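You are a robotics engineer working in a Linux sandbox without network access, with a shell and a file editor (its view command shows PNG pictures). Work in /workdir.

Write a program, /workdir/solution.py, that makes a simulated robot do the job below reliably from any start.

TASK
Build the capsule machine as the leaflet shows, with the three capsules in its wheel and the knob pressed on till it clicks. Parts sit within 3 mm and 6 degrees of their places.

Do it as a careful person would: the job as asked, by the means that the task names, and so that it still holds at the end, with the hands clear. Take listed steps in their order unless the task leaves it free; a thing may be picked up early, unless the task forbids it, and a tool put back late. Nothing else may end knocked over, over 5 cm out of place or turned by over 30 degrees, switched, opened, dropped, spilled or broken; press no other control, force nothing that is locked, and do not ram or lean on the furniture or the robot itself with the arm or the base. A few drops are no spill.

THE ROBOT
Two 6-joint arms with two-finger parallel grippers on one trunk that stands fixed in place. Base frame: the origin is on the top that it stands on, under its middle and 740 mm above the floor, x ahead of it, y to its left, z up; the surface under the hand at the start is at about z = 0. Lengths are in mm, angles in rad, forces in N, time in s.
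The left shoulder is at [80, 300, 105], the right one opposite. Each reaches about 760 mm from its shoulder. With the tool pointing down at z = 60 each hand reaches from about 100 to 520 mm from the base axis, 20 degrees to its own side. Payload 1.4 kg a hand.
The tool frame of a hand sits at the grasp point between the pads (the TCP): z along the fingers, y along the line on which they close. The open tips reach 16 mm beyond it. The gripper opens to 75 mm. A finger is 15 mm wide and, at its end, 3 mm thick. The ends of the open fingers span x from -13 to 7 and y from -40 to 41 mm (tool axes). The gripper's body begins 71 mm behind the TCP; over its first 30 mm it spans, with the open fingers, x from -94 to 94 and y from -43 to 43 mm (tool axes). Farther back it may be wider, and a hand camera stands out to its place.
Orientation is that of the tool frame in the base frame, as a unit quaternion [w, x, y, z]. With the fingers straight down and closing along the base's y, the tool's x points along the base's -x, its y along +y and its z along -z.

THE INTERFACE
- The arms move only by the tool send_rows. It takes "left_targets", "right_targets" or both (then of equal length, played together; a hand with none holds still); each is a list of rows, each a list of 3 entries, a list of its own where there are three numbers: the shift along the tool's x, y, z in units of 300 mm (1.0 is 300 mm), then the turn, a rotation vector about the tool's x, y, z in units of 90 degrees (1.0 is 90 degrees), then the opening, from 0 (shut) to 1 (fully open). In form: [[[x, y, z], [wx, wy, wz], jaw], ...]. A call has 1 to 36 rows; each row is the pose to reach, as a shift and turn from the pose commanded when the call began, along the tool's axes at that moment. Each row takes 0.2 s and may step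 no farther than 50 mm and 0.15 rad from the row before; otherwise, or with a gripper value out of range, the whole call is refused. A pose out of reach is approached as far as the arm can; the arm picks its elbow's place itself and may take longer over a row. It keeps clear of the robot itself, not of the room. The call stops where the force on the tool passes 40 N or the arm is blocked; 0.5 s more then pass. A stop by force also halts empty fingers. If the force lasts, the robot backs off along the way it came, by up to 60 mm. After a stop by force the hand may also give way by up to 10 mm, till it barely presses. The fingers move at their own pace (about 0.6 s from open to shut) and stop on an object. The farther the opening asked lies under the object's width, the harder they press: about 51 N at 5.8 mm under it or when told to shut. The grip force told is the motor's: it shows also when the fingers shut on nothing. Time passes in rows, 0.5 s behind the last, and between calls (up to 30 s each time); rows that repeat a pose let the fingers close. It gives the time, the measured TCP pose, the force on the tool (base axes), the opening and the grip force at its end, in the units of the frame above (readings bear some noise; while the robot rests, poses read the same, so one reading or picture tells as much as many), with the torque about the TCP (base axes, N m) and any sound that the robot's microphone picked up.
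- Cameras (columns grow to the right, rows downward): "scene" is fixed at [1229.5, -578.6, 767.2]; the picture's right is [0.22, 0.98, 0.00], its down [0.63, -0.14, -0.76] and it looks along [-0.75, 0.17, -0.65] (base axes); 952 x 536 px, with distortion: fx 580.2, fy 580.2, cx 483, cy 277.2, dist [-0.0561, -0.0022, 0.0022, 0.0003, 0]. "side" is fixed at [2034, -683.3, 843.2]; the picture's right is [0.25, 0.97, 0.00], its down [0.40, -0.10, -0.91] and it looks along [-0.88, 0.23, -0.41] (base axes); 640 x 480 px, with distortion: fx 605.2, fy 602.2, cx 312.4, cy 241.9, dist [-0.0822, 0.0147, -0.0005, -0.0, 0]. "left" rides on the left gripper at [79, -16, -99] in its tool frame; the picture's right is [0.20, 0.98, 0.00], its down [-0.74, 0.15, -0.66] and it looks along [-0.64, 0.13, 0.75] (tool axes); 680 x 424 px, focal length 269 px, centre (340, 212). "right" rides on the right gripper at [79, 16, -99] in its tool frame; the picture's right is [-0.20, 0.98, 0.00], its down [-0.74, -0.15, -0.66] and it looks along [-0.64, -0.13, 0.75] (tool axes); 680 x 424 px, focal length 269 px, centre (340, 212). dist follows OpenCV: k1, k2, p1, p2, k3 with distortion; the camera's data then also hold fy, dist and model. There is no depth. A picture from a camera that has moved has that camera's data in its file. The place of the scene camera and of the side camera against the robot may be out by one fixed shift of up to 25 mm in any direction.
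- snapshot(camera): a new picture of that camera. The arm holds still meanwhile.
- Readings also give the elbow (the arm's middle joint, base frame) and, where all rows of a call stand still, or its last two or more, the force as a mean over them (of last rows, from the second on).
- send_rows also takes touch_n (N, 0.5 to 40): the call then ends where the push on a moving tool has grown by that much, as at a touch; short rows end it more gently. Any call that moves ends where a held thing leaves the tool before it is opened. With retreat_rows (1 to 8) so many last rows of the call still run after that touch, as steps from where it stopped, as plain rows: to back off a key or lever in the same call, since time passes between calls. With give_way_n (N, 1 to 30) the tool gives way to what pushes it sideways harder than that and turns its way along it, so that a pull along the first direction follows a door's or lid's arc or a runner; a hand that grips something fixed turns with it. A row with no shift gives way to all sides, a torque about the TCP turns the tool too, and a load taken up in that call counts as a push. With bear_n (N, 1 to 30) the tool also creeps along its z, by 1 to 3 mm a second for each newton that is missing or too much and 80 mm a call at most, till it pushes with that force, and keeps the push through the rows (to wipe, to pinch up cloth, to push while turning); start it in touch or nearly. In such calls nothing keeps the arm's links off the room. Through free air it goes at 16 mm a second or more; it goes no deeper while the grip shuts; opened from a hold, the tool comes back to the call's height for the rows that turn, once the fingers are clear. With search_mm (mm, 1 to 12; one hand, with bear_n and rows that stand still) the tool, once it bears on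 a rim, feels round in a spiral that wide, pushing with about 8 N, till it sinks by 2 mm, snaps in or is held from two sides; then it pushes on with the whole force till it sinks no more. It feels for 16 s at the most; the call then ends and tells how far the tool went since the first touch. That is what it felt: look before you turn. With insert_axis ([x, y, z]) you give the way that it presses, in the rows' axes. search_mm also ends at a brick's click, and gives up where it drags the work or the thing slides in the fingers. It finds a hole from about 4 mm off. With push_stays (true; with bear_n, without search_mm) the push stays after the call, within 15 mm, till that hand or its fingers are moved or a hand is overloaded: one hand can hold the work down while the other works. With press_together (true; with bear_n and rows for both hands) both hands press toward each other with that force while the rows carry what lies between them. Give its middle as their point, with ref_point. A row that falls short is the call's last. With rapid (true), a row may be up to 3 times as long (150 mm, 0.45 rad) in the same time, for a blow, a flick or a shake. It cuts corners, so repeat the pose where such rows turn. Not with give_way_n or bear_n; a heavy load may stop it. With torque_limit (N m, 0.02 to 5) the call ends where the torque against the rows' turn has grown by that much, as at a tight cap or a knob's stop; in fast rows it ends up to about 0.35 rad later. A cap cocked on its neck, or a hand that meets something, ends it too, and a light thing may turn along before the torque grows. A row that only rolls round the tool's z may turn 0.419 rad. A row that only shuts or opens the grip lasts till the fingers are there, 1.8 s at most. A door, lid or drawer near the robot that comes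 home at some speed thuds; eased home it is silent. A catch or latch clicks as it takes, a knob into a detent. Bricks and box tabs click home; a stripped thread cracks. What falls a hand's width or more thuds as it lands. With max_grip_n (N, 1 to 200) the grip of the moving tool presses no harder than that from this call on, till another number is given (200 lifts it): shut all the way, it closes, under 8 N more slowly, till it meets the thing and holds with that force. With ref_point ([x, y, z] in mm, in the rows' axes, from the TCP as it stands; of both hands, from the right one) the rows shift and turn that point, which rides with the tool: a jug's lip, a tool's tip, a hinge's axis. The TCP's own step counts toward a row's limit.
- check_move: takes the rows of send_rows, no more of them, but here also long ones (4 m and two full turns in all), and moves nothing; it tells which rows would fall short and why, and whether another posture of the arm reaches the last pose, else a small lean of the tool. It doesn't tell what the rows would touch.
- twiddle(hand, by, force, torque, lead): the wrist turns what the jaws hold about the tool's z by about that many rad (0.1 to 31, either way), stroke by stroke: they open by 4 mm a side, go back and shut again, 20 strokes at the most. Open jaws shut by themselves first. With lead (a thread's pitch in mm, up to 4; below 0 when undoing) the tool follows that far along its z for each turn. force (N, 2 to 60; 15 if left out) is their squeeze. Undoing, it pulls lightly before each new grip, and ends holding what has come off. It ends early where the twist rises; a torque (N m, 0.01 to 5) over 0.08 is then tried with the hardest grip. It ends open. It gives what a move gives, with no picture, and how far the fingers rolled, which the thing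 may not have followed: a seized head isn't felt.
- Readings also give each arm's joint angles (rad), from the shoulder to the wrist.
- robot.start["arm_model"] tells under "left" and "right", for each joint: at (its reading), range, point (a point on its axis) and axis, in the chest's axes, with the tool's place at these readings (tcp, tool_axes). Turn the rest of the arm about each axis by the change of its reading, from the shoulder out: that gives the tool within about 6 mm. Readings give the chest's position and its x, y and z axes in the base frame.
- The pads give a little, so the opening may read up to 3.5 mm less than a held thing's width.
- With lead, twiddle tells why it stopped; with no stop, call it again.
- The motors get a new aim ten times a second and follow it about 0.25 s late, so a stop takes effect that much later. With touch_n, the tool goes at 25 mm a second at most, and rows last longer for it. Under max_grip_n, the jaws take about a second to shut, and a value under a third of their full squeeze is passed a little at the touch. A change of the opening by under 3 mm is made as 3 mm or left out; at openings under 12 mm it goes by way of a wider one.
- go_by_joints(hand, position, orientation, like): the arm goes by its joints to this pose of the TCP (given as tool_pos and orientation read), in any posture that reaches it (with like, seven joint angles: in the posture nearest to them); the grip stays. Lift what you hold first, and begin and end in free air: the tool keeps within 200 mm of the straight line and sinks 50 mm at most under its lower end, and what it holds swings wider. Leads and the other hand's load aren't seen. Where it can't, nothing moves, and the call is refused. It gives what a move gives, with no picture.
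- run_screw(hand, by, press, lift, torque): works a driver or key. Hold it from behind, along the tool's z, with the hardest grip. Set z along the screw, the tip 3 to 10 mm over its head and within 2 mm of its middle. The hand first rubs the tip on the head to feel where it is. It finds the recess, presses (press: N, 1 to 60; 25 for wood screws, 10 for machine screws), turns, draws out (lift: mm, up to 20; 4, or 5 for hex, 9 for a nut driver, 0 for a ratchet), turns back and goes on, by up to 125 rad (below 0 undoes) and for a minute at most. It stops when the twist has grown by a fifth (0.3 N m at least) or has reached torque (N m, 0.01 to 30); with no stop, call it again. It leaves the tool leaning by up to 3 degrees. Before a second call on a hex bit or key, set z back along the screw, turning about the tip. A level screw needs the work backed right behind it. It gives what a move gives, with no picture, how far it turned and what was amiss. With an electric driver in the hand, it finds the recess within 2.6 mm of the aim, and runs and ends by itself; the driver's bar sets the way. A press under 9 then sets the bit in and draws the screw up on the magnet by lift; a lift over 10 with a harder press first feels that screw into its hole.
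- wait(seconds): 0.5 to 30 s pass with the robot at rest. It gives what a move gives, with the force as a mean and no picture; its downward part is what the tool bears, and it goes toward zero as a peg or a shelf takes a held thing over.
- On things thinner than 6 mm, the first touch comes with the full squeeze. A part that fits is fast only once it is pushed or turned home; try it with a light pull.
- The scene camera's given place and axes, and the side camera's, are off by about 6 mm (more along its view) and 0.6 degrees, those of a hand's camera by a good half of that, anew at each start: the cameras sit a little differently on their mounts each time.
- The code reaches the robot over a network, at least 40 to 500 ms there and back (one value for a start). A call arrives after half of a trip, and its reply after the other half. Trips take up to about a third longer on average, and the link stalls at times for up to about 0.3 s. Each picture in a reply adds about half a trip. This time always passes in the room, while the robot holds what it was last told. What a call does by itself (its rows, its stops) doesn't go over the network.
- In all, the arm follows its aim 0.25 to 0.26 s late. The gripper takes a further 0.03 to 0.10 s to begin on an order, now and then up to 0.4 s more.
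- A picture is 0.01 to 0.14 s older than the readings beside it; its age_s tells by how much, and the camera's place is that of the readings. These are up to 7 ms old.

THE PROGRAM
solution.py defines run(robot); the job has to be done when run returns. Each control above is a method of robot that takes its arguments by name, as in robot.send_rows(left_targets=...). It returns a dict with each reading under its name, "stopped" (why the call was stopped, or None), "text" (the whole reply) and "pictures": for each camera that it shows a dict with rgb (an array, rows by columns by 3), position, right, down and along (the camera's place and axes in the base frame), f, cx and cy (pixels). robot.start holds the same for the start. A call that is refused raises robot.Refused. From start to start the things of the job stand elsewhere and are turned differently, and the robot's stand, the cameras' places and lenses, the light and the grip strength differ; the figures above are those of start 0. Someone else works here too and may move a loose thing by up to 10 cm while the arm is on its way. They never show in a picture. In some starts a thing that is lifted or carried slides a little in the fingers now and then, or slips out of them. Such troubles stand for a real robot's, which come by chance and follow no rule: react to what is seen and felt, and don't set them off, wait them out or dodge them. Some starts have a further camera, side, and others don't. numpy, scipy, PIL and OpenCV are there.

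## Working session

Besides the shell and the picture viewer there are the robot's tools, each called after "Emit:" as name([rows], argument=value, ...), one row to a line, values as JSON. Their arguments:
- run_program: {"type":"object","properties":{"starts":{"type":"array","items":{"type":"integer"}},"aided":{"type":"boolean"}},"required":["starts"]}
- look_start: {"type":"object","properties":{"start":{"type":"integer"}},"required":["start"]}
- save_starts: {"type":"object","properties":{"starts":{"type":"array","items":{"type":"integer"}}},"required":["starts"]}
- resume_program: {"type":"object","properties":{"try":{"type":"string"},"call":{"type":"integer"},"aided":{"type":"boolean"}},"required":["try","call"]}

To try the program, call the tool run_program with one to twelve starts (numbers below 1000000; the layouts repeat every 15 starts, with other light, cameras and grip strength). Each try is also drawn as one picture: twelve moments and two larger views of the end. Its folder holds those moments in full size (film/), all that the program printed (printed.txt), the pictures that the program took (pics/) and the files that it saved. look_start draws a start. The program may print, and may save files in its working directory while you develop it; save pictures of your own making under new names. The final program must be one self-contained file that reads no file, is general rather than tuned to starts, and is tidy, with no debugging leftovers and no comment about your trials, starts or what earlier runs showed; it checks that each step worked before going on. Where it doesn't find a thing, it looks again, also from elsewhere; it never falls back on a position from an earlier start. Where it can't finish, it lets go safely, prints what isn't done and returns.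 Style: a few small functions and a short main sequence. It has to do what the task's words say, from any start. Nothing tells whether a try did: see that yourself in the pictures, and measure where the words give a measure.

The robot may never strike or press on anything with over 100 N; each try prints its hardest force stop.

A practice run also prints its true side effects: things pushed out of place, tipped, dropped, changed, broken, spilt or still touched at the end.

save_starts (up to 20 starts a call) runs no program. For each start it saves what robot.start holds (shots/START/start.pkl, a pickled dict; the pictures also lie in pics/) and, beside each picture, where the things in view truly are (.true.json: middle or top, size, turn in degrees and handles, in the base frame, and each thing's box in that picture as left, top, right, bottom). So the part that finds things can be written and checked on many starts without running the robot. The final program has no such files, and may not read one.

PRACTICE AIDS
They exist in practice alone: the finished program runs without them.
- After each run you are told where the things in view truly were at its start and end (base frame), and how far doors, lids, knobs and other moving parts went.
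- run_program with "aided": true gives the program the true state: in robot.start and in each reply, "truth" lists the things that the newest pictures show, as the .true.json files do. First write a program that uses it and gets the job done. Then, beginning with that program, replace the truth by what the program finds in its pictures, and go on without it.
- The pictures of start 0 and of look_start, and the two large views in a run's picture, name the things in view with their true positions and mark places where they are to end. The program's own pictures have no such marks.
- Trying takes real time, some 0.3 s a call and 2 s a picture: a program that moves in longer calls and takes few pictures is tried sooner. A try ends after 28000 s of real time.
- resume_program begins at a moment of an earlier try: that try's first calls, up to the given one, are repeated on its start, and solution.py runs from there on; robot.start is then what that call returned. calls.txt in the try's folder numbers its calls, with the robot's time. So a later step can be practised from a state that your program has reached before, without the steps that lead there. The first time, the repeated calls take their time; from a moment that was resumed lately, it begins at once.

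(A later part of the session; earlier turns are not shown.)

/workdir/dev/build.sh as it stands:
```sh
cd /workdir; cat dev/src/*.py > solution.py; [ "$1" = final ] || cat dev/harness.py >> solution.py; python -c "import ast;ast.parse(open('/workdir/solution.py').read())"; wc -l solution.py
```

```bash
cd /workdir; cat dev/src/f_scene.py dev/src/h_design.py dev/src/k_run.py
```

```text
# ---------------------------------------------------------------- the things on the table

TABLE, TABLE_HALF, WALL = about(Z, -44.5 * DEG, (295, -334, 0)), np.array([660, 365]), -330
COUNTS = dict(mast=1, housing=1, deck=1, wheel=1, lid=1, leaflet=1, ramp=1, knob=1, cup=1, capsule=3, rack=1, post=4, pane=4)
PERIOD = dict(lid=90, wheel=90, post=90, pane=180, knob=0, capsule=0)
LOOK_ALIKES = {kind: about(Z, yaws) for kind, yaws in dict(
    housing=QUARTERS, deck=QUARTERS, cup=QUARTERS, ramp=QUARTERS[::2], post=QUARTERS[:3] / 3, wheel=QUARTERS / 4).items()}
LOOK_ALIKES['rack'] = pose(mesh([0], [0, -50, 50], [0]))
LYING = dict(post=about(X, np.pi / 2, 11 * Z) @ up(-42), pane=about(X, np.pi / 2, 24 * Z) @ up(-41.5))
GOOD = 0.5


def look_alikes(kind, T):
    """T and the other poses in which a thing looks nearly the same."""
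    if T[2, 2] < 0.5:
        return T @ about(Y, QUARTERS[::2], 42 * Z) @ up(-42)
    return T @ LOOK_ALIKES.get(kind, up([0]))


def inside_table(points):
    """How far points lie inside the table's edges."""
    return (TABLE_HALF - np.abs(carry(inv(TABLE), points)[..., :2])).min(-1)


def table_grid(step, margin=0):
    half = TABLE_HALF - margin
    spots = carry(TABLE, mesh(np.arange(-half[0], half[0], step), np.arange(-half[1], half[1], step), [0]))
    return spots[(spots[:, 0] > -170) & (norm(spots - [60, -300, 0], axis=1) < 900)]


def probes(group, colour, step):
    """Points of a group of shapes that show a colour."""
    pieces = [(solid, rim, T) for shape, T in group for solid, rim in zip(shape.solids, shape.rims)
              if solid.colour == colour]
    sizes = np.cumsum([np.sort(solid.half)[1:].prod() for solid, _, _ in pieces])
    inside = []
    for k in RANDOM.permutation(np.searchsorted(sizes, np.linspace(0, sizes[-1], 62)[1:-1])):
        solid, rim, T = pieces[k]
        point = rim[RANDOM.integers(len(rim)), :3]
        inset = step * (0.4 if len(solid.hulls) > 1 else RANDOM.uniform(0.1, 2))
        inside.append(carry(T, point + (solid.middle - point) * min(1, inset / norm(solid.middle - point)))[0])
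    return np.array(inside)


class Scene:
    """All things, both arms and the latest views."""

    def __init__(self, start):
        self.belief = belief = Belief()
        self.arms = {hand: Arm(belief, hand) for hand in ('right', 'left')}
        self.bodies = [Body(belief, kind) for kind, count in COUNTS.items() for _ in range(count)]
        self.housing, self.rack = self.all('housing')[0], self.all('rack')[0]
        self.table, self.steps = Frame(belief), leaflet_steps(self.housing)
        self.all('mast')[0].rest(pose(), 8, 0)
        for pane, y in zip(self.all('pane'), SLOTS):
            pane.put(self.rack, pose((0, y, 10)), spread([0.8, 0.4, 0.1], [1, 0.1, 0.3]))
            pane.found = True
        self.cameras = dict(scene=Frame(belief, None, camera_pose(start['pictures']['scene']), spread(14, 0.6)))
        for hand, arm in self.arms.items():
            arm.read(start)
            mount = inv(tool_reading(start, hand)) @ camera_pose(start['pictures'][hand])
            arm.eye.put(arm.tool, mount, spread(3, 0.35))
            self.cameras[hand] = arm.eye
        self.levels = {camera: [] for camera in self.cameras}
        self.views, self.spare, self.foreseen = [], [Frame(belief) for _ in range(8)], []

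    def all(self, kind):
        return [b for b in self.bodies if b.kind == kind]

    def known(self):
        return [b for b in self.bodies if b.known]

    def obstacles(self, *skip):
        """Shapes and poses of the things, with the parts of the foreseen steps in their seats."""
        built = {seat.kind for seat in self.foreseen}
        return ([(b.shape, b.world) for b in self.known() if b not in skip and b.kind not in built]
                + [(SHAPES[seat.kind], seat.frame.world @ seat.place) for seat in self.foreseen])

    def other(self, arm):
        return self.arms['left' if arm.hand == 'right' else 'right']

    def doubt(self, arm):
        """How far a hand may be from where it is thought to be among the things."""
        return 1.5 * np.sqrt(np.trace(self.belief.doubt(self.housing, arm.tool)[:3, :3]))

    def unseen_height(self):
        """How high things may stand that have not been found yet."""
        return max([b.shape.height for b in self.bodies if not b.known], default=0)

    def can_wait(self, body):
        """A fallen pane is left till the others are in, since it may lean on them."""
        return body.kind == 'pane' and any(pane.found and pane.parent and not pane.seat for pane in self.all('pane'))

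    def group(self, body):
        return [body] + [b for b in self.bodies if b.found and b.parent is body]

    def new_view(self, camera, picture):
        frame = self.spare.pop() if self.spare else self.views.pop(0).frame
        frame.put(self.cameras[camera], np.eye(4), np.zeros(6))
        frame.attach(None)
        self.views.append(View(camera, picture, frame, self.arms.values()))
        self.views[-1].balance([(b.shape, b.seen_from(frame)) for b in self.known()], self.levels[camera])
        return self.views[-1]

    def match(self, view, body, shift=np.zeros(6), slip=np.eye(4)):
        group = self.group(body)
        others = view.hands + [(b.shape, b.seen_from(view.frame)) for b in self.known() if b not in group]
        return Match(view, [(b.shape, b.seen_from(body)) for b in group], others, body.seen_from(view.frame) @ slip,
                     self.belief.doubt(view.frame, body) + np.diag(shift ** 2))

    def play(self, body):
        """How far a thing may have shifted unnoticed."""
        if body.kind == 'pane':
            lean = 6 if any(pane.fallen for pane in self.all('pane')) else 1
            guided = {self.rack: spread([1, 0, 0], [lean, 0, 0]), self.housing: spread([0, 0, 5], 0)}
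            return guided.get(body.parent, spread([5, 0, 5], [0, 6, 0]))
        return body.free * spread(5, 6) if body.parent else body.leeway(body.local, 8, 6)

    def slips(self, view, body):
        """The ways, plain to see in a view, in which a held thing may have slid or swung between the pads."""
        if not any(arm.held is body and (view.camera == hand or body.kind == 'pane') for hand, arm in self.arms.items()):
            return []
        pad = inv(body.local) @ up(PINCHES[body.kind].pad)
        swings = pad @ about(Y, np.radians([18, -18, 36, -36, 54, -54])) @ inv(pad)
        return [*up([-14, -28, -42, 14]), *(swings if body.kind != 'capsule' else [])]

    def rematch(self, view, body, first):
        """A clearly better match than the first, if the thing is taken to have shifted or slipped."""
        shift, better = self.play(body), []
        for k, slip in enumerate([np.eye(4), *self.slips(view, body)]):
            match = self.match(view, body, shift, slip)
            if match.count > 0.6 * first.count:
                worth, toll = match.score - 0.5 * np.count_nonzero(shift) / match.count, 9 * (k > 0) / match.count
                if worth > max(first.score + 0.06 + toll, 0.6):
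                    better.append((worth - toll, match, slip))
        if not better:
            return first
        _, match, slip = max(better, key=lambda option: option[0])
        body.turn(slip)
        body.loosen(shift)
        return match

    def fit(self, view, body):
        """Refine a thing's pose from a view; tell whether it is there, or None if the view cannot tell."""
        if body.parent is self.rack:
            self.fit(view, self.rack)
        match = self.match(view, body)
        if match.doubtful:
            match = self.rematch(view, body, match)
        if match.quality > GOOD:
            self.belief.observe(view.frame, body, match.pose, match.information, match.pull)
        faint = body.kind in ('post', 'pane') and 0.4 < match.quality <= GOOD
        return None if match.count < 20 or faint else bool(match.quality > GOOD)

    def fit_fingers(self, view, arm):
        first, second = arm.fingers
        group = [(first.shape, np.eye(4)), (second.shape, second.seen_from(first))]
        palm = [(SHAPES['palm'], arm.tool.seen_from(view.frame))]
        match = Match(view, group, palm, first.seen_from(arm.eye), self.belief.doubt(arm.eye, first))
        if match.quality > 0.3:
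            self.belief.observe(arm.eye, first, match.pose, match.information, match.pull)
        view.hands = [(shape, first.seen_from(arm.eye) @ T) for shape, T in group] + palm + [
            entry for entry in view.hands if norm(entry[1][:3, 3]) > 160]

    def prominence(self, view, body):
        """About how many pixels across a thing shows."""
        corners = carry(body.seen_from(view.frame), body.shape.edges[::len(body.shape.edges) // 30, :3])
        return view.shows(corners).mean() ** 2 * body.shape.radius * view.focal[0] / norm(corners, axis=1).mean()

    def settle_view(self, view, skip=(), count=2):
        """Pin a view down by the largest things in it; an onlooker that disagrees is itself in error."""
        marks = [b for b in self.known() if b.parent is None and b.shape.colour in HUES and b not in skip]
        marks.sort(key=lambda b: -self.prominence(view, b))
        onlooker = view.camera in self.arms and self.other(self.arms[view.camera]).held
        if onlooker and marks and (strict := self.match(view, marks[0])).doubtful:
            before = self.belief.cov.copy()
            view.frame.loosen(spread(4, 2.5))
            if self.match(view, marks[0]).score < max(strict.score + 0.04, 0.6):
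                self.belief.cov = before
        for body in marks[:count + 2]:
            if count and self.prominence(view, body) > 8 and self.fit(view, body):
                count -= 1

    def rivals(self, body):
        """The things whose places are ruled out for a body; a fallen one may lie on the low ones."""
        return [b for b in self.known() if not body.fallen or b.shape.height > 30 or b.shape.colour == body.shape.colour]

    def evidence(self, view, body, colour):
        """+1 where a view shows the colour, -1 where it does not, 0 where something known is in the way."""
        image = (2 * (grooved_metal(view.tone) if colour == 'ivory' else likeness(view.tone, colour)) - 1).astype(np.float32)
        things = [(b.shape, b.seen_from(view.frame)) for b in self.rivals(body) if b.kind not in ('pane', 'rack')]
        image[view.covered(things) > 0] = 0
        if colour not in HUES and body.kind != 'leaflet':
            T, pixels = inv(TABLE) @ view.frame.world, mesh(*map(np.arange, view.size[::-1]))[:, ::-1]
            rays = np.c_[(pixels - view.centre) / view.focal, np.ones(len(pixels))] @ T[:3, :3].T
            hits = T[:2, 3] + rays[:, :2] * T[2, 3] / np.maximum(-rays[:, 2:], 1e-3)
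            image *= (np.abs(hits) < TABLE_HALF - 10).all(1).reshape(image.shape)
        return cv2.GaussianBlur(image, (0, 0), 1)

    def candidates(self, body, views, stance):
        """The likeliest poses of a thing anywhere on the table."""
        colour = 'glass' if body is self.rack else body.shape.colour
        width = body.shape.bounds.half[0]
        step = np.clip(width / 6, 5, 24)
        inside = probes([(b.shape, stance @ b.seen_from(body)) for b in self.group(body)], colour, step)
        yaws = np.arange(0, PERIOD.get(body.kind, 360) or 1, np.clip(1200 / width, 10, 90)) * DEG
        if stance[2, 2] < 0.5:
            yaws = np.arange(0, 180, 15) * DEG
        elif body.kind == 'post':
            inside[:, 2] = 84
        around = lathe([(1.6 * width + 8, inside[:, 2].mean())], sides=12)
        images = [self.evidence(view, body, colour) for view in views]
        if body.kind in ('leaflet', 'post'):
            images = [cv2.morphologyEx(image, cv2.MORPH_CLOSE, np.ones((int(6 + width / 9),) * 2)) for image in images]

        def seen(points):
            for view, image in zip(views, images):
                local = carry(inv(view.frame.world), points)
                yield sample(image, view.project(local)) * view.shows(local), unit(local)

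        def cost(places, count=60):
            poses, votes = about(Z, places[:, 2], places * [1, 1, 0]), []
            rings = seen(carry(poses, around)) if width < 30 else [(np.zeros((1, 1)), None)] * len(views)
            for (shown, rays), (ring, _) in zip(seen(carry(poses, inside[:count])), rings):
                rays = rays - rays.mean(1, keepdims=True)
                size = norm(np.cross(rays[:, 1:], rays[:, :-1]), axis=2).mean(1) ** 0.25
                votes.append(size * (np.maximum(shown.mean(1), -0.4) - 2 * np.maximum((ring > 0).mean(1) - 0.35, 0)))
            return 0.7 * np.max(votes, 0) - np.sum(votes, 0)

        spots, taken = table_grid(step), [(b.shape, b.world) for b in self.rivals(body)]
        if body.kind == 'pane':
            spots = spots[norm(spots - self.rack.world[:3, 3], axis=1) < 130]
        spots = spots[gaps(spots + 5 * Z, 0.7 * body.shape.bounds.half[:2].min(), taken) > 0]
        spots = spots[np.max([e.max(1) for e, _ in seen(spots[:, None] + inside[:4 if width < 30 else 16])], 0) > 0]
        places = (spots[:, None] + np.outer(yaws, Z)).reshape(-1, 3)
        if len(places):
            costs = np.concatenate([cost(part, 20) for part in np.array_split(places, 1 + len(places) // 3000)])
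            places = places[np.argsort(costs)[:1500]]
        for _ in range(5):
            if len(places):
                best = evolve(cost, places, [step, step, 0.2], 8, 64)
                places = places[norm(places[:, :2] - best[:2], axis=1) > min(width + 8, 40)]
                if cost(best[None])[0] < 0:
                    yield about(Z, best[2], best * [1, 1, 0]) @ stance

    def best_match(self, view, body, poses, sigma):
        matches = []
        for T in poses:
            body.put(None, T, sigma)
            matches.append(self.match(view, body))
        enough = np.clip(self.prominence(view, body), 20, min(body.shape.radius, 80))
        return max([m for m in matches if m.count >= enough and m.score > GOOD], key=lambda m: m.score, default=None)

    def accept(self, body, match, shift=40, turn=20):
        """Take a thing to stand on the table where a match has found it."""
        body.rest(match.view.frame.world @ match.pose, shift, turn)
        self.belief.observe(match.view.frame, body, match.pose, match.information, match.pull)

    def find(self, body, views):
        """Search the whole table for a thing."""
        body.found = False
        reach = np.clip(body.shape.bounds.half[0] / 10, 4, 15)
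        stances = [np.eye(4)] * (body.kind != 'pane') + ([LYING[body.kind]] if body.fallen and body.kind in LYING else [])
        for T in (T for stance in stances for T in self.candidates(body, views, stance)):
            sigma = np.maximum(body.leeway(T, reach, 8), body.free * spread(1.5, 0.4))
            body.put(None, T, sigma)
            ranked = sorted(views, key=lambda v: -self.prominence(v, body))[:3]
            alikes = look_alikes(body.kind, T)
            matches = [m for m in (self.best_match(view, body, alikes, sigma) for view in ranked) if m]
            if sum(m.score - 0.45 for m in matches) > (0.3 if body.kind == 'post' else 0.19):
                best = max(matches, key=lambda m: m.score + 0.1 * np.log(self.prominence(m.view, body) + 1))
                self.accept(body, best)
                for match in matches:
                    if match is not best:
                        self.fit(match.view, body)
                return True
        return False

    def review(self, view, body):
        """Fit a thing on the table afresh in a close view, in case it has shifted or was mistaken."""
        last, sigma = body.world, body.leeway(body.world, 5, 8)
        same = self.best_match(view, body, [last], sigma * (np.r_[1, 1, 1, 1, 1, 0.3] if body.kind == 'wheel' else 1))
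        other = self.best_match(view, body, look_alikes(body.kind, last)[1:], sigma)
        match = other if other and (not same or other.score > same.score + 0.01 + 4 / other.count) else same
        body.rest(last, 3, 3)
        if match:
            self.accept(body, match, 10, 6)
        return bool(match) or body.kind == 'post' and self.fit(view, body)

    def follow_up(self, view, body):
        """Make sure that a loose thing is where it was, else look for it in this view."""
        if self.fit(view, body) is False:
            last = body.world
            if not self.find(body, [view]):
                body.rest(last, 3, 3)


def tool_reading(reply, hand):
    return pose(reply[hand + '_tool_pos'],
                Rotation.from_quat(np.roll(reply[hand + '_orientation'], -1)).as_rotvec())


# ---------------------------------------------------------------- the machine

def leaflet_steps(housing):
    """The seats of the parts, step by step."""
    def seat(kind, x, y, z, entry, yaw=0, **ways):
        return Seat(kind, housing, about(Z, yaw * DEG, (x, y, z)), entry, **ways)

    sides = [(0, -PEG, 0), (PEG, 0, 90), (0, PEG, 0), (-PEG, 0, 90)]
    return [[seat('cup', 0, -107, TRAY_TOP, 7, detour=-12)],
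            [seat('ramp', 0, -44.7, FLOOR_TOP, 14, detour=13)],
            [seat('deck', 0, 0, WALL_TOP, PEG_TOP - WALL_TOP)],
            [seat('wheel', 0, 0, DECK_TOP, 20)],
            [seat('capsule', x * POCKET, y * POCKET, DECK_TOP, 21, home=7, drops=(20, 30, 40))
             for x, y in ((0, 1), (-1, 0), (1, 0))],
            [seat('post', a * PEG, b * PEG, DECK_TOP, PEG_TOP - DECK_TOP) for a, b in CORNERS],
            [seat('pane', x, y, DECK_TOP, 84, yaw, home=12, drops=(0, 14, 28), leans=(0, 9, -9, 16, -16))
             for x, y, yaw in sides],
            [seat('lid', 0, 0, POST_TOP, 34)],
            [seat('knob', 0, 0, POST_TOP + 20, 19)]]


def empty_seats(scene):
    """The empty seats of the first step that is not done."""
    filled = [id(body.seat) for body in scene.bodies]
    return next(filter(None, ([seat for seat in step if id(seat) not in filled] for step in scene.steps)), [])


# ---------------------------------------------------------------- the job

def take_stock(rig):
    """Check in the fixed camera that the loose things are where they were; find what is missing."""
    scene = rig.scene
    view = rig.look('scene')
    for body in scene.known():
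        if body.parent is None and body.kind not in ('mast', 'rack', 'post'):
            scene.follow_up(view, body)
    if not all(body.known for body in scene.bodies):
        look_round(rig, 1)


def recover(rig):
    """Lift both hands clear after a mishap."""
    for arm in rig.scene.arms.values():
        rig.rise(arm, 30)
        rig.lift_clear(arm)
    for arm in rig.scene.arms.values():
        if not arm.held:
            with contextlib.suppress(Trouble):
                rig.park(arm)


def out_of_reach(scene, wanted=12):
    """The things that have to be raked nearer, the farthest first, then those that may lie in their way."""
    loose = [b for b in scene.all('capsule') + scene.all('lid') if b.parent is None and b.fetches < 3]
    loose.sort(key=lambda b: -norm(b.seen_from(scene.arms['right'].foot)[:2, 3]))
    far = [b for b in loose if handiness(scene, b) < wanted]
    return far and far + [b for b in loose if b not in far and b.fetches < 1]


def fetch(rig):
    """Make one move toward raking a thing into reach with the wheel; tell whether there was one."""
    arm, wheel = rig.scene.arms['right'], rig.scene.all('wheel')[0]
    for body in out_of_reach(rig.scene):
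        if plan := plan_rake(rig.scene, arm, wheel, body):
            body.fetches += 1 if arm.held else 0.4
            rake(rig, arm, body, plan.goal) if arm.held else pick(rig, arm, wheel, plan.grip)
            return True
    return False


def advance(rig):
    """Make one move toward the finished machine."""
    scene = rig.scene
    take_stock(rig)
    seats, wheel = empty_seats(scene), scene.all('wheel')[0]
    kind, idle = seats[0].kind, not any(arm.held for arm in scene.arms.values())
    loose = [body for body in scene.all(kind) if body.known and not body.seat]
    if kind == 'pane' and not any(pane.parent for pane in loose):
        rescue(rig, loose[0])
    elif kind in ('capsule', 'lid') and idle and wheel.fetches < 2 and out_of_reach(scene, 10 if len(seats) == 3 else -10):
        move(rig, plan_aside(scene, scene.arms['right'], wheel))
        wheel.fetches += 1
    elif not (kind == 'wheel' and fetch(rig)):
        move(rig, plan_next(scene, loose, seats))


def persevere(rig, task, *arguments):
    """Do a task, and begin it again after each mishap."""
    for _ in range(5):
        try:
            return task(rig, *arguments)
        except Trouble as trouble:
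            print('Trying again:', trouble)
        with contextlib.suppress(Trouble):
            recover(rig)
    return task(rig, *arguments)


def build(rig):
    for _ in range(60):
        if empty_seats(rig.scene):
            persevere(rig, advance)


def let_go(rig, arm):
    """Set down whatever a hand still holds, and withdraw it."""
    if arm.held:
        move(rig, plan_aside(rig.scene, arm, arm.held))
    rig.park(arm)


def run(robot):
    rig = Rig(robot)
    try:
        persevere(rig, survey)
        build(rig)
    except Trouble as trouble:
        print('Stopped:', trouble)
    for arm in rig.scene.arms.values():
        try:
            persevere(rig, let_go, arm)
        except Trouble as trouble:
            print(f'The {arm.hand} hand is not clear:', trouble)
    missing = [body.kind for body in rig.scene.bodies if body.kind in PINCHES and not body.seat]
    print('Not in place: ' + ', '.join(missing) if missing else 'The capsule machine is built.')
```

```bash
cd /workdir; bash dev/build.sh final; cp solution.py dev/solution_062.py; diff dev/solution_061.py solution.py; python -c "import solution"; python -m pyflakes solution.py 2>/dev/null | head; grep -n "open(\|pickle\|import " solution.py; for d in runs/061_start2{45,47,49,50,52,53,54}; do rm -rf $d/pics; done; du -sh runs
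```

```text
2209 solution.py
1435a1436,1443
> def shut_in(scene, body, seat):
>     """Whether the other parts of its step would bar the way to a seat."""
>     scene.foreseen = [other for step in scene.steps for other in step if other.kind == seat.kind and other is not seat]
>     barred = all(puts(scene, arm, body, seat, grips(seat.kind)[0])[0].max() < 10 for arm in scene.arms.values())
>     scene.foreseen = []
>     return barred
> 
> 
1437a1446
>     seats = [seat for seat in seats if seat.kind == 'post' and shut_in(scene, bodies[0], seat)] or seats
7:import contextlib
8:import functools
9:import itertools
10:import re
11:from collections import namedtuple
13:import cv2
14:import numpy as np
15:from numpy.linalg import inv, norm
16:from scipy.spatial import ConvexHull
17:from scipy.optimize import linear_sum_assignment
18:from scipy.spatial.distance import cdist
19:from scipy.spatial.transform import Rotation
2.1G	runs
```

Emit:
run_program(starts=[266,257,256,259,260,261,262,263,264,265])

```text
start 266: the program ran to its end; ended at 1726 s after 1385 calls; force stops 0; side effects: none; picture: runs/062_start266/film.png
truly, at the start (base frame, mm): machine housing middle [439.0, -226.0, 54.0], turned -44.0 degrees; capsule ramp middle [279.0, -384.0, 20.0], turned 3.0 degrees; catch cup middle [265.0, 90.0, 14.0], turned -14.0 degrees; deck plate middle [506.0, -433.0, 14.0], turned 141.0 degrees; dosing wheel middle [729.0, -448.0, 59.0], turned 39.0 degrees; prize capsule middle [816.0, -386.0, 15.0], turned 8.0 degrees; prize capsule middle [617.0, -561.0, 15.0], turned 172.0 degrees; prize capsule middle [529.0, -591.0, 15.0], turned -89.0 degrees; grooved post middle [147.0, -46.0, 47.0], turned 125.0 degrees; window pane middle [294.0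, -70.0, 52.0], turned 144.0 degrees; grooved post middle [194.0, 109.0, 47.0], turned 140.0 degrees; window pane middle [265.0, -111.0, 52.0], turned 144.0 degrees; grooved post middle [33.0, -183.0, 47.0], turned 120.0 degrees; window pane middle [235.0, -151.0, 52.0], turned 144.0 degrees; grooved post middle [137.0, 13.0, 47.0], turned 172.0 degrees; window pane middle [206.0, -192.0, 52.0], turned 144.0 degrees
truly, at the end (base frame, mm): machine housing middle [439.0, -226.0, 54.0], turned -44.0 degrees; capsule ramp middle [429.0, -237.0, 30.0], turned -44.0 degrees; catch cup middle [385.0, -282.0, 20.0], turned -43.0 degrees; deck plate middle [459.0, -204.0, 86.0], turned -44.0 degrees; dosing wheel middle [460.0, -204.0, 139.0], turned 44.0 degrees; prize capsule middle [427.0, -187.0, 96.0], turned 66.0 degrees; prize capsule middle [481.0, -178.0, 95.0], turned -118.0 degrees; prize capsule middle [477.0, -236.0, 95.0], turned -13.0 degrees; grooved post middle [556.0, -202.0, 127.0], turned 136.0 degrees; window pane middle [507.0, -156.0, 122.0], turned 136.0 degrees; grooved post middle [363.0, -207.0, 127.0], turned 136.0 degrees; window pane middle [509.0, -251.0, 122.0], turned -134.0 degrees; grooved post middle [457.0, -109.0, 127.0], turned -133.0 degrees; window pane middle [410.0, -159.0, 122.0], turned -134.0 degrees; grooved post middle [462.0, -301.0, 127.0], turned 47.0 degrees; window pane middle [413.0, -255.0, 122.0], turned 137.0 degrees
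The capsule machine is built.

start 257: the program ran to its end; ended at 1880 s after 1306 calls; force stops 0; side effects: none; picture: runs/062_start257/film.png
truly, at the start (base frame, mm): machine housing middle [386.0, -255.0, 54.0], turned 133.0 degrees; capsule ramp middle [307.0, -19.0, 20.0], turned 142.0 degrees; catch cup middle [273.0, 64.0, 14.0], turned -92.0 degrees; deck plate middle [492.0, -480.0, 14.0], turned 49.0 degrees; dosing wheel middle [685.0, -668.0, 59.0], turned 43.0 degrees; prize capsule middle [700.0, -503.0, 15.0], turned 178.0 degrees; prize capsule middle [764.0, -571.0, 15.0], turned -140.0 degrees; prize capsule middle [764.0, -398.0, 15.0], turned -149.0 degrees; grooved post middle [203.0, 6.0, 47.0], turned 119.0 degrees; window pane middle [279.0, -95.0, 52.0], turned 135.0 degrees; grooved post middle [74.0, -118.0, 47.0], turned 147.0 degrees; window pane middle [244.0, -131.0, 52.0], turned 135.0 degrees; grooved post middle [151.0, -27.0, 47.0], turned 127.0 degrees; window pane middle [209.0, -166.0, 52.0], turned 135.0 degrees; grooved post middle [33.0, -181.0, 47.0], turned 124.0 degrees; window pane middle [173.0, -202.0, 52.0], turned 135.0 degrees
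truly, at the end (base frame, mm): machine housing middle [386.0, -255.0, 54.0], turned 133.0 degrees; capsule ramp middle [396.0, -246.0, 30.0], turned 133.0 degrees; catch cup middle [443.0, -203.0, 20.0], turned 133.0 degrees; deck plate middle [364.0, -276.0, 86.0], turned 133.0 degrees; dosing wheel middle [365.0, -276.0, 139.0], turned 43.0 degrees; prize capsule middle [339.0, -297.0, 95.0], turned -123.0 degrees; prize capsule middle [340.0, -253.0, 95.0], turned -178.0 degrees; prize capsule middle [384.0, -300.0, 95.0], turned 153.0 degrees; grooved post middle [268.0, -271.0, 127.0], turned 133.0 degrees; window pane middle [414.0, -230.0, 122.0], turned 133.0 degrees; grooved post middle [461.0, -280.0, 127.0], turned 133.0 degrees; window pane middle [411.0, -326.0, 122.0], turned -137.0 degrees; grooved post middle [368.0, -179.0, 127.0], turned 133.0 degrees; window pane middle [319.0, -225.0, 122.0], turned -137.0 degrees; grooved post middle [360.0, -372.0, 127.0], turned 42.0 degrees; window pane middle [314.0, -322.0, 122.0], turned 133.0 degrees
Trying again: the post has moved
Trying again: the housing has moved
Trying again: the housing has moved
Trying again: the housing has moved
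Trying again: the housing has moved
Trying again: the housing has moved
Stopped: the housing has moved
Not in place: lid, knob

start 256: the program ran to its end; ended at 1636 s after 1183 calls; force stops 0; side effects: none; picture: runs/062_start256/film.png
truly, at the start (base frame, mm): machine housing middle [354.0, -309.0, 54.0], turned -48.0 degrees; capsule ramp middle [519.0, -171.0, 20.0], turned 91.0 degrees; catch cup middle [354.0, -2.0, 14.0], turned -57.0 degrees; deck plate middle [491.0, -435.0, 14.0], turned 137.0 degrees; dosing wheel middle [617.0, -591.0, 59.0], turned 167.0 degrees; prize capsule middle [705.0, -500.0, 15.0], turned -63.0 degrees; prize capsule middle [775.0, -555.0, 15.0], turned -97.0 degrees; prize capsule middle [759.0, -465.0, 15.0], turned 114.0 degrees; grooved post middle [239.0, 66.0, 47.0], turned 145.0 degrees; window pane middle [259.0, -117.0, 52.0], turned 144.0 degrees; grooved post middle [134.0, 56.0, 47.0], turned 135.0 degrees; window pane middle [229.0, -157.0, 52.0], turned 144.0 degrees; grooved post middle [66.0, -135.0, 47.0], turned 117.0 degrees; window pane middle [199.0, -197.0, 52.0], turned 144.0 degrees; grooved post middle [-7.0, -126.0, 47.0], turned 132.0 degrees; window pane middle [169.0, -238.0, 52.0], turned 144.0 degrees
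truly, at the end (base frame, mm): machine housing middle [354.0, -309.0, 54.0], turned -48.0 degrees; capsule ramp middle [343.0, -319.0, 30.0], turned -49.0 degrees; catch cup middle [297.0, -360.0, 20.0], turned -48.0 degrees; deck plate middle [377.0, -289.0, 86.0], turned -48.0 degrees; dosing wheel middle [377.0, -290.0, 139.0], turned -138.0 degrees; prize capsule middle [354.0, -264.0, 95.0], turned -103.0 degrees; prize capsule middle [400.0, -315.0, 95.0], turned -117.0 degrees; prize capsule middle [402.0, -267.0, 95.0], turned 178.0 degrees; grooved post middle [281.0, -284.0, 127.0], turned 133.0 degrees; window pane middle [422.0, -340.0, 122.0], turned -138.0 degrees; grooved post middle [371.0, -385.0, 127.0], turned -46.0 degrees; window pane middle [428.0, -245.0, 122.0], turned 132.0 degrees; grooved post middle [382.0, -193.0, 127.0], turned 132.0 degrees; window pane middle [332.0, -238.0, 122.0], turned -138.0 degrees; grooved post middle [473.0, -295.0, 127.0], turned 132.0 degrees; window pane middle [326.0, -335.0, 122.0], turned 131.0 degrees
The capsule machine is built.

start 259: the program ran to its end; ended at 1931 s after 1145 calls; force stops 0; side effects: none; picture: runs/062_start259/film.png
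truly, at the start (base frame, mm): machine housing middle [405.0, -261.0, 54.0], turned 136.0 degrees; capsule ramp middle [377.0, -68.0, 20.0], turned -118.0 degrees; catch cup middle [522.0, -142.0, 14.0], turned -155.0 degrees; deck plate middle [488.0, -458.0, 14.0], turned -138.0 degrees; dosing wheel middle [593.0, -649.0, 59.0], turned -160.0 degrees; prize capsule middle [569.0, -191.0, 15.0], turned -135.0 degrees; prize capsule middle [664.0, -486.0, 15.0], turned -143.0 degrees; prize capsule middle [725.0, -429.0, 15.0], turned -152.0 degrees; grooved post middle [278.0, -46.0, 47.0], turned 95.0 degrees; window pane middle [264.0, -127.0, 52.0], turned 143.0 degrees; grooved post middle [96.0, 19.0, 47.0], turned 166.0 degrees; window pane middle [234.0, -166.0, 52.0], turned 143.0 degrees; grooved post middle [157.0, 0.0, 47.0], turned 152.0 degrees; window pane middle [204.0, -206.0, 52.0], turned 143.0 degrees; grooved post middle [110.0, -68.0, 47.0], turned 153.0 degrees; window pane middle [173.0, -246.0, 52.0], turned 143.0 degrees
truly, at the end (base frame, mm): machine housing middle [405.0, -261.0, 54.0], turned 136.0 degrees; capsule ramp middle [415.0, -251.0, 30.0], turned 136.0 degrees; catch cup middle [459.0, -207.0, 20.0], turned 136.0 degrees; deck plate middle [383.0, -283.0, 86.0], turned 136.0 degrees; dosing wheel middle [384.0, -283.0, 139.0], turned -134.0 degrees; prize capsule middle [359.0, -259.0, 95.0], turned -174.0 degrees; prize capsule middle [352.0, -301.0, 96.0], turned -107.0 degrees; prize capsule middle [409.0, -306.0, 95.0], turned 159.0 degrees; grooved post middle [481.0, -282.0, 127.0], turned 46.0 degrees; window pane middle [432.0, -330.0, 122.0], turned -135.0 degrees; grooved post middle [386.0, -379.0, 127.0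], turned -40.0 degrees; window pane middle [432.0, -235.0, 122.0], turned 136.0 degrees; grooved post middle [288.0, -284.0, 127.0], turned 44.0 degrees; window pane middle [337.0, -235.0, 122.0], turned -134.0 degrees; grooved post middle [383.0, -186.0, 127.0], turned 136.0 degrees; window pane middle [337.0, -332.0, 122.0], turned 136.0 degrees
Trying again: the ramp is not where it was
Trying again: the pane does not sit in its place
Trying again: the fallen pane cannot be taken up
Trying again: the fallen pane cannot be taken up
Trying again: the fallen pane cannot be taken up
Trying again: the fallen pane cannot be taken up
Stopped: the fallen pane cannot be taken up
Not in place: lid, knob, pane

start 260: the program ran to its end; ended at 1854 s after 1196 calls; force stops 0; side effects: none; picture: runs/062_start260/film.png
truly, at the start (base frame, mm): machine housing middle [410.0, -244.0, 54.0], turned 129.0 degrees; capsule ramp middle [188.0, 103.0, 20.0], turned -45.0 degrees; catch cup middle [318.0, 1.0, 14.0], turned 124.0 degrees; deck plate middle [517.0, -451.0, 14.0], turned 147.0 degrees; dosing wheel middle [701.0, -627.0, 59.0], turned 106.0 degrees; prize capsule middle [690.0, -461.0, 15.0], turned 32.0 degrees; prize capsule middle [754.0, -491.0, 15.0], turned -168.0 degrees; prize capsule middle [549.0, -613.0, 15.0], turned -13.0 degrees; grooved post middle [149.0, -33.0, 47.0], turned 96.0 degrees; window pane middle [237.0, -106.0, 52.0], turned 137.0 degrees; grooved post middle [124.0, 11.0, 47.0], turned 167.0 degrees; window pane middle [203.0, -142.0, 52.0], turned 137.0 degrees; grooved post middle [51.0, -117.0, 47.0], turned 119.0 degrees; window pane middle [169.0, -179.0, 52.0], turned 137.0 degrees; grooved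 post middle [79.0, -81.0, 47.0], turned 136.0 degrees; window pane middle [134.0, -215.0, 52.0], turned 137.0 degrees
truly, at the end (base frame, mm): machine housing middle [410.0, -244.0, 54.0], turned 129.0 degrees; capsule ramp middle [421.0, -236.0, 30.0], turned 129.0 degrees; catch cup middle [469.0, -196.0, 20.0], turned 129.0 degrees; deck plate middle [387.0, -263.0, 86.0], turned 129.0 degrees; dosing wheel middle [387.0, -263.0, 139.0], turned -142.0 degrees; prize capsule middle [407.0, -289.0, 95.0], turned 15.0 degrees; prize capsule middle [352.0, -276.0, 95.0], turned -138.0 degrees; prize capsule middle [365.0, -236.0, 95.0], turned 5.0 degrees; grooved post middle [291.0, -253.0, 127.0], turned 39.0 degrees; window pane middle [429.0, -316.0, 122.0], turned -141.0 degrees; grooved post middle [397.0, -168.0, 127.0], turned 130.0 degrees; window pane middle [334.0, -305.0, 122.0], turned 129.0 degrees; grooved post middle [376.0, -359.0, 127.0], turned 39.0 degrees; window pane middle [344.0, -211.0, 122.0], turned -141.0 degrees; grooved post middle [482.0, -273.0, 127.0], turned 129.0 degrees; window pane middle [440.0, -221.0, 122.0], turned -51.0 degrees
The capsule machine is built.

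start 261: the program ran to its end; ended at 1618 s after 1108 calls; force stops 0; side effects: none; picture: runs/062_start261/film.png
truly, at the start (base frame, mm): machine housing middle [408.0, -230.0, 54.0], turned 140.0 degrees; capsule ramp middle [340.0, -41.0, 20.0], turned 151.0 degrees; catch cup middle [207.0, 82.0, 14.0], turned -138.0 degrees; deck plate middle [502.0, -441.0, 14.0], turned 133.0 degrees; dosing wheel middle [648.0, -659.0, 59.0], turned -91.0 degrees; prize capsule middle [729.0, -432.0, 15.0], turned 101.0 degrees; prize capsule middle [463.0, -568.0, 15.0], turned -141.0 degrees; prize capsule middle [549.0, -587.0, 15.0], turned -113.0 degrees; grooved post middle [261.0, -22.0, 47.0], turned 143.0 degrees; window pane middle [253.0, -92.0, 52.0], turned 140.0 degrees; grooved post middle [90.0, 13.0, 47.0], turned 133.0 degrees; window pane middle [221.0, -130.0, 52.0], turned 140.0 degrees; grooved post middle [35.0, -149.0, 47.0], turned 141.0 degrees; window pane middle [188.0, -169.0, 52.0], turned 140.0 degrees; grooved post middle [135.0, 46.0, 47.0], turned 120.0 degrees; window pane middle [156.0, -207.0, 52.0], turned 140.0 degrees
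truly, at the end (base frame, mm): machine housing middle [408.0, -230.0, 54.0], turned 140.0 degrees; capsule ramp middle [417.0, -219.0, 30.0], turned 139.0 degrees; catch cup middle [458.0, -172.0, 20.0], turned 140.0 degrees; deck plate middle [389.0, -254.0, 86.0], turned 140.0 degrees; dosing wheel middle [389.0, -254.0, 139.0], turned -40.0 degrees; prize capsule middle [413.0, -278.0, 95.0], turned 88.0 degrees; prize capsule middle [364.0, -232.0, 95.0], turned -146.0 degrees; prize capsule middle [367.0, -278.0, 95.0], turned -39.0 degrees; grooved post middle [293.0, -261.0, 127.0], turned 138.0 degrees; window pane middle [433.0, -202.0, 122.0], turned 140.0 degrees; grooved post middle [396.0, -349.0, 127.0], turned -39.0 degrees; window pane middle [440.0, -298.0, 122.0], turned -131.0 degrees; grooved post middle [381.0, -157.0, 127.0], turned 50.0 degrees; window pane middle [337.0, -210.0, 122.0], turned -130.0 degrees; grooved post middle [485.0, -246.0, 127.0], turned 50.0 degrees; window pane middle [344.0, -306.0, 122.0], turned 140.0 degrees
The capsule machine is built.

start 262: the program ran to its end; ended at 1738 s after 1291 calls; force stops 0; side effects: none; picture: runs/062_start262/film.png
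truly, at the start (base frame, mm): machine housing middle [383.0, -247.0, 54.0], turned 141.0 degrees; capsule ramp middle [446.0, -63.0, 20.0], turned -118.0 degrees; catch cup middle [524.0, -126.0, 14.0], turned -110.0 degrees; deck plate middle [472.0, -432.0, 14.0], turned 134.0 degrees; dosing wheel middle [623.0, -526.0, 59.0], turned -54.0 degrees; prize capsule middle [688.0, -625.0, 15.0], turned -54.0 degrees; prize capsule middle [717.0, -428.0, 15.0], turned 116.0 degrees; prize capsule middle [772.0, -519.0, 15.0], turned 11.0 degrees; grooved post middle [233.0, 51.0, 47.0], turned 147.0 degrees; window pane middle [249.0, -101.0, 52.0], turned 139.0 degrees; grooved post middle [167.0, -3.0, 47.0], turned 108.0 degrees; window pane middle [216.0, -139.0, 52.0], turned 139.0 degrees; grooved post middle [74.0, -128.0, 47.0], turned 139.0 degrees; window pane middle [184.0, -176.0, 52.0], turned 139.0 degrees; grooved post middle [18.0, -174.0, 47.0], turned 176.0 degrees; window pane middle [151.0, -214.0, 52.0], turned 139.0 degrees
truly, at the end (base frame, mm): machine housing middle [383.0, -247.0, 54.0], turned 141.0 degrees; capsule ramp middle [392.0, -236.0, 30.0], turned 141.0 degrees; catch cup middle [432.0, -188.0, 20.0], turned 140.0 degrees; deck plate middle [364.0, -271.0, 86.0], turned 141.0 degrees; dosing wheel middle [364.0, -271.0, 139.0], turned -40.0 degrees; prize capsule middle [335.0, -292.0, 95.0], turned -149.0 degrees; prize capsule middle [330.0, -258.0, 95.0], turned 104.0 degrees; prize capsule middle [389.0, -291.0, 95.0], turned -1.0 degrees; grooved post middle [268.0, -279.0, 127.0], turned 50.0 degrees; window pane middle [416.0, -314.0, 122.0], turned -129.0 degrees; grooved post middle [354.0, -175.0, 127.0],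 turned 50.0 degrees; window pane middle [407.0, -218.0, 122.0], turned 141.0 degrees; grooved post middle [460.0, -261.0, 127.0], turned 51.0 degrees; window pane middle [311.0, -228.0, 122.0], turned -129.0 degrees; grooved post middle [373.0, -366.0, 127.0], turned 51.0 degrees; window pane middle [321.0, -323.0, 122.0], turned -39.0 degrees
The capsule machine is built.

start 263: the program ran to its end; ended at 1729 s after 1289 calls; force stops 0; side effects: none; picture: runs/062_start263/film.png
truly, at the start (base frame, mm): machine housing middle [304.0, -184.0, 54.0], turned 130.0 degrees; capsule ramp middle [424.0, -63.0, 20.0], turned 73.0 degrees; catch cup middle [367.0, 3.0, 14.0], turned -55.0 degrees; deck plate middle [418.0, -381.0, 14.0], turned -29.0 degrees; dosing wheel middle [553.0, -608.0, 59.0], turned 102.0 degrees; prize capsule middle [660.0, -389.0, 15.0], turned -113.0 degrees; prize capsule middle [480.0, -514.0, 15.0], turned -63.0 degrees; prize capsule middle [713.0, -475.0, 15.0], turned -101.0 degrees; grooved post middle [119.0, 96.0, 47.0], turned 163.0 degrees; window pane middle [207.0, -22.0, 52.0], turned 136.0 degrees; grooved post middle [204.0, 111.0, 47.0], turned 146.0 degrees; window pane middle [173.0, -58.0, 52.0], turned 136.0 degrees; grooved post middle [12.0, -147.0, 47.0], turned 172.0 degrees; window pane middle [138.0, -94.0, 52.0], turned 136.0 degrees; grooved post middle [-46.0, -71.0, 47.0], turned 141.0 degrees; window pane middle [103.0, -130.0, 52.0], turned 136.0 degrees
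truly, at the end (base frame, mm): machine housing middle [304.0, -184.0, 54.0], turned 130.0 degrees; capsule ramp middle [315.0, -175.0, 30.0], turned 130.0 degrees; catch cup middle [363.0, -135.0, 20.0], turned 130.0 degrees; deck plate middle [281.0, -204.0, 86.0], turned 130.0 degrees; dosing wheel middle [282.0, -204.0, 139.0], turned 129.0 degrees; prize capsule middle [259.0, -174.0, 96.0], turned -125.0 degrees; prize capsule middle [256.0, -226.0, 95.0], turned -38.0 degrees; prize capsule middle [303.0, -231.0, 95.0], turned 64.0 degrees; grooved post middle [185.0, -195.0, 127.0], turned 130.0 degrees; window pane middle [333.0, -160.0, 122.0], turned 130.0 degrees; grooved post middle [377.0, -212.0, 127.0], turned 39.0 degrees; window pane middle [229.0, -247.0, 122.0], turned -50.0 degrees; grooved post middle [290.0, -107.0, 127.0], turned 130.0 degrees; window pane middle [237.0, -151.0, 122.0], turned 40.0 degrees; grooved post middle [273.0, -299.0, 127.0], turned 130.0 degrees; window pane middle [325.0, -256.0, 122.0], turned 40.0 degrees
Trying again: the capsule is not where it was
Trying again: the post does not go in
The capsule machine is built.

start 264: the program ran to its end; ended at 1715 s after 1239 calls; force stops 0; side effects: none; picture: runs/062_start264/film.png
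truly, at the start (base frame, mm): machine housing middle [308.0, -291.0, 54.0], turned 133.0 degrees; capsule ramp middle [329.0, 29.0, 20.0], turned 14.0 degrees; catch cup middle [455.0, -191.0, 14.0], turned -124.0 degrees; deck plate middle [456.0, -400.0, 14.0], turned 137.0 degrees; dosing wheel middle [666.0, -578.0, 59.0], turned 111.0 degrees; prize capsule middle [650.0, -411.0, 15.0], turned 9.0 degrees; prize capsule middle [727.0, -478.0, 15.0], turned -17.0 degrees; prize capsule middle [758.0, -414.0, 15.0], turned -176.0 degrees; grooved post middle [130.0, -20.0, 47.0], turned 104.0 degrees; window pane middle [263.0, -73.0, 52.0], turned 130.0 degrees; grooved post middle [170.0, 80.0, 47.0], turned 129.0 degrees; window pane middle [224.0, -105.0, 52.0], turned 130.0 degrees; grooved post middle [17.0, -81.0, 47.0], turned 162.0 degrees; window pane middle [186.0, -137.0, 52.0], turned 130.0 degrees; grooved post middle [99.0, 34.0, 47.0], turned 136.0 degrees; window pane middle [148.0, -169.0, 52.0], turned 130.0 degrees
truly, at the end (base frame, mm): machine housing middle [308.0, -291.0, 54.0], turned 133.0 degrees; capsule ramp middle [318.0, -281.0, 30.0], turned 134.0 degrees; catch cup middle [364.0, -238.0, 20.0], turned 134.0 degrees; deck plate middle [285.0, -312.0, 86.0], turned 133.0 degrees; dosing wheel middle [286.0, -313.0, 139.0], turned 133.0 degrees; prize capsule middle [258.0, -334.0, 95.0], turned 49.0 degrees; prize capsule middle [264.0, -289.0, 95.0], turned -61.0 degrees; prize capsule middle [308.0, -335.0, 95.0], turned 168.0 degrees; grooved post middle [190.0, -309.0, 127.0], turned -48.0 degrees; window pane middle [240.0, -263.0, 122.0], turned 43.0 degrees; grooved post middle [283.0, -409.0, 127.0], turned 43.0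 degrees; window pane middle [336.0, -266.0, 122.0], turned 133.0 degrees; grooved post middle [382.0, -315.0, 127.0], turned 133.0 degrees; window pane middle [236.0, -359.0, 122.0], turned -46.0 degrees; grooved post middle [289.0, -216.0, 127.0], turned 43.0 degrees; window pane middle [332.0, -362.0, 122.0], turned 43.0 degrees
Trying again: the right hand has lost its load
Trying again: the right hand has lost its load
Trying again: the left arm is held up
The capsule machine is built.

start 265: the program ran to its end; ended at 1761 s after 1114 calls; force stops 0; side effects: none; picture: runs/062_start265/film.png
truly, at the start (base frame, mm): machine housing middle [380.0, -266.0, 54.0], turned 136.0 degrees; capsule ramp middle [227.0, 90.0, 20.0], turned 6.0 degrees; catch cup middle [467.0, -111.0, 14.0], turned -34.0 degrees; deck plate middle [444.0, -470.0, 14.0], turned 126.0 degrees; dosing wheel middle [614.0, -581.0, 59.0], turned -132.0 degrees; prize capsule middle [545.0, -192.0, 15.0], turned -142.0 degrees; prize capsule middle [759.0, -545.0, 15.0], turned -54.0 degrees; prize capsule middle [715.0, -504.0, 15.0], turned -163.0 degrees; grooved post middle [170.0, 4.0, 47.0], turned 121.0 degrees; window pane middle [282.0, -55.0, 52.0], turned 136.0 degrees; grooved post middle [87.0, 10.0, 47.0], turned 160.0 degrees; window pane middle [247.0, -91.0, 52.0], turned 136.0 degrees; grooved post middle [51.0, -98.0, 47.0], turned 127.0 degrees; window pane middle [212.0, -127.0, 52.0], turned 136.0 degrees; grooved post middle [77.0, -147.0, 47.0], turned 147.0 degrees; window pane middle [177.0, -163.0, 52.0], turned 136.0 degrees
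truly, at the end (base frame, mm): machine housing middle [380.0, -266.0, 54.0], turned 136.0 degrees; capsule ramp middle [390.0, -256.0, 30.0], turned 136.0 degrees; catch cup middle [435.0, -211.0, 20.0], turned 136.0 degrees; deck plate middle [360.0, -288.0, 86.0], turned 136.0 degrees; dosing wheel middle [360.0, -288.0, 139.0], turned -136.0 degrees; prize capsule middle [334.0, -311.0, 95.0], turned -115.0 degrees; prize capsule middle [383.0, -310.0, 95.0], turned -87.0 degrees; prize capsule middle [336.0, -264.0, 95.0], turned 158.0 degrees; grooved post middle [455.0, -286.0, 127.0], turned 136.0 degrees; window pane middle [407.0, -239.0, 122.0], turned 135.0 degrees; grooved post middle [360.0, -383.0, 127.0], turned -44.0 degrees; window pane middle [408.0, -334.0, 122.0], turned -135.0 degrees; grooved post middle [263.0, -288.0, 127.0], turned 47.0 degrees; window pane middle [311.0, -240.0, 122.0], turned 45.0 degrees; grooved post middle [358.0, -191.0, 127.0], turned 138.0 degrees; window pane middle [312.0, -336.0, 122.0], turned -45.0 degrees
The capsule machine is built.
```

```bash
cd /workdir; ls runs/062_start257 runs/062_start259; tail -130 runs/062_start257/calls.txt | cut -c1-150; ls runs/062_start257/pics | tail -60 | tr '\n' ' '
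```

```text
runs/062_start257:
calls.txt
film
film.png
pics
printed.txt
solution.py

runs/062_start259:
calls.txt
film
film.png
pics
printed.txt
solution.py
1177 1718.6 s send_rows
1178 1721.8 s send_rows
1179 1722.0 s snapshot
1180 1722.4 s snapshot
1181 1722.8 s snapshot
1182 1724.3 s send_rows
1183 1725.1 s send_rows
1184 1726.0 s send_rows
1185 1727.0 s send_rows
1186 1727.8 s send_rows
1187 1728.0 s snapshot
1188 1728.4 s snapshot
1189 1729.5 s send_rows
1190 1730.5 s send_rows
1191 1731.4 s send_rows
1192 1731.5 s snapshot
1193 1731.9 s snapshot
1194 1733.0 s send_rows
1195 1733.2 s snapshot
1196 1733.6 s snapshot
1197 1734.7 s send_rows
1198 1735.5 s send_rows
1199 1736.4 s send_rows
1200 1737.5 s send_rows
1201 1738.5 s send_rows
1202 1739.8 s send_rows
1203 1741.1 s send_rows
1204 1742.3 s send_rows
1205 1743.6 s send_rows
1206 1744.9 s send_rows
1207 1746.1 s send_rows
1208 1747.2 s send_rows
1209 1748.5 s send_rows
1210 1749.7 s send_rows
1211 1749.9 s snapshot
1212 1750.5 s snapshot
1213 1751.8 s send_rows
1214 1752.7 s send_rows
1215 1753.7 s send_rows
1216 1755.4 s send_rows
1217 1755.6 s snapshot
1218 1755.9 s snapshot
1219 1759.6 s send_rows
1220 1762.9 s send_rows
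1221 1763.8 s send_rows
1222 1764.8 s send_rows
1223 1769.0 s send_rows
1224 1773.0 s send_rows
1225 1773.2 s snapshot
1226 1774.5 s send_rows
1227 1775.6 s send_rows
1228 1776.4 s send_rows
1229 1777.3 s send_rows
1230 1778.2 s send_rows
1231 1778.4 s snapshot
1232 1779.8 s send_rows
1233 1780.9 s send_rows
1234 1782.2 s send_rows
1235 1782.3 s snapshot
1236 1783.7 s send_rows
1237 1784.6 s send_rows
1238 1784.8 s snapshot
1239 1785.8 s send_rows
1240 1786.9 s send_rows
1241 1787.8 s send_rows
1242 1788.8 s send_rows
1243 1789.8 s send_rows
1244 1790.7 s send_rows
1245 1792.3 s send_rows
1246 1795.3 s send_rows
1247 1795.5 s snapshot
1248 1801.6 s send_rows
1249 1807.1 s send_rows
1250 1807.2 s snapshot
1251 1807.6 s snapshot
1252 1809.2 s send_rows
1253 1810.9 s send_rows
1254 1813.6 s send_rows
1255 1813.8 s snapshot
1256 1815.6 s send_rows
1257 1815.7 s snapshot
1258 1816.1 s snapshot
1259 1817.7 s send_rows
1260 1819.4 s send_rows
1261 1821.3 s send_rows
1262 1821.6 s snapshot
1263 1823.4 s send_rows
1264 1823.6 s snapshot
1265 1823.9 s snapshot
1266 1825.6 s send_rows
1267 1827.2 s send_rows
1268 1829.0 s send_rows
1269 1829.1 s snapshot
1270 1831.0 s send_rows
1271 1831.1 s snapshot
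1272 1831.5 s snapshot
1273 1833.1 s send_rows
1274 1834.8 s send_rows
1275 1836.5 s send_rows
1276 1836.7 s snapshot
1277 1838.7 s send_rows
1278 1838.8 s snapshot
1279 1839.2 s snapshot
1280 1840.8 s send_rows
1281 1842.5 s send_rows
1282 1844.2 s send_rows
1283 1844.3 s snapshot
1284 1846.2 s send_rows
1285 1846.4 s snapshot
1286 1846.7 s snapshot
1287 1852.8 s send_rows
1288 1858.2 s send_rows
1289 1858.4 s snapshot
1290 1859.8 s send_rows
1291 1860.6 s send_rows
1292 1860.8 s snapshot
1293 1862.0 s send_rows
1294 1862.9 s send_rows
1295 1863.8 s send_rows
1296 1864.8 s send_rows
1297 1865.9 s send_rows
1298 1866.0 s snapshot
1299 1867.0 s send_rows
1300 1867.9 s send_rows
1301 1868.9 s send_rows
1302 1870.2 s send_rows
1303 1870.3 s snapshot
1304 1872.0 s send_rows
1305 1876.0 s send_rows
1306 1879.8 s send_rows
887_right.json 887_right.png 891_right.json 891_right.png 894_right.json 894_right.png 898_right.json 898_right.png 907_right.json 907_right.png 912_right.json 912_right.png 914_scene.json 914_scene.png 918_right.json 918_right.png 924_scene.json 924_scene.png 929_right.json 929_right.png 932_right.json 932_right.png 934_right.json 934_right.png 939_right.json 939_right.png 947_right.json 947_right.png 950_scene.json 950_scene.png 953_scene.json 953_scene.png 954_right.json 954_right.png 955_left.json 955_left.png 957_right.json 957_right.png 958_left.json 958_left.png 969_right.json 969_right.png 970_left.json 970_left.png 972_right.json 972_right.png 973_left.json 973_left.png 976_right.json 976_right.png 977_left.json 977_left.png 990_right.json 990_right.png 991_left.json 991_left.png 996_right.json 996_right.png 997_scene.json 997_scene.png 
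```

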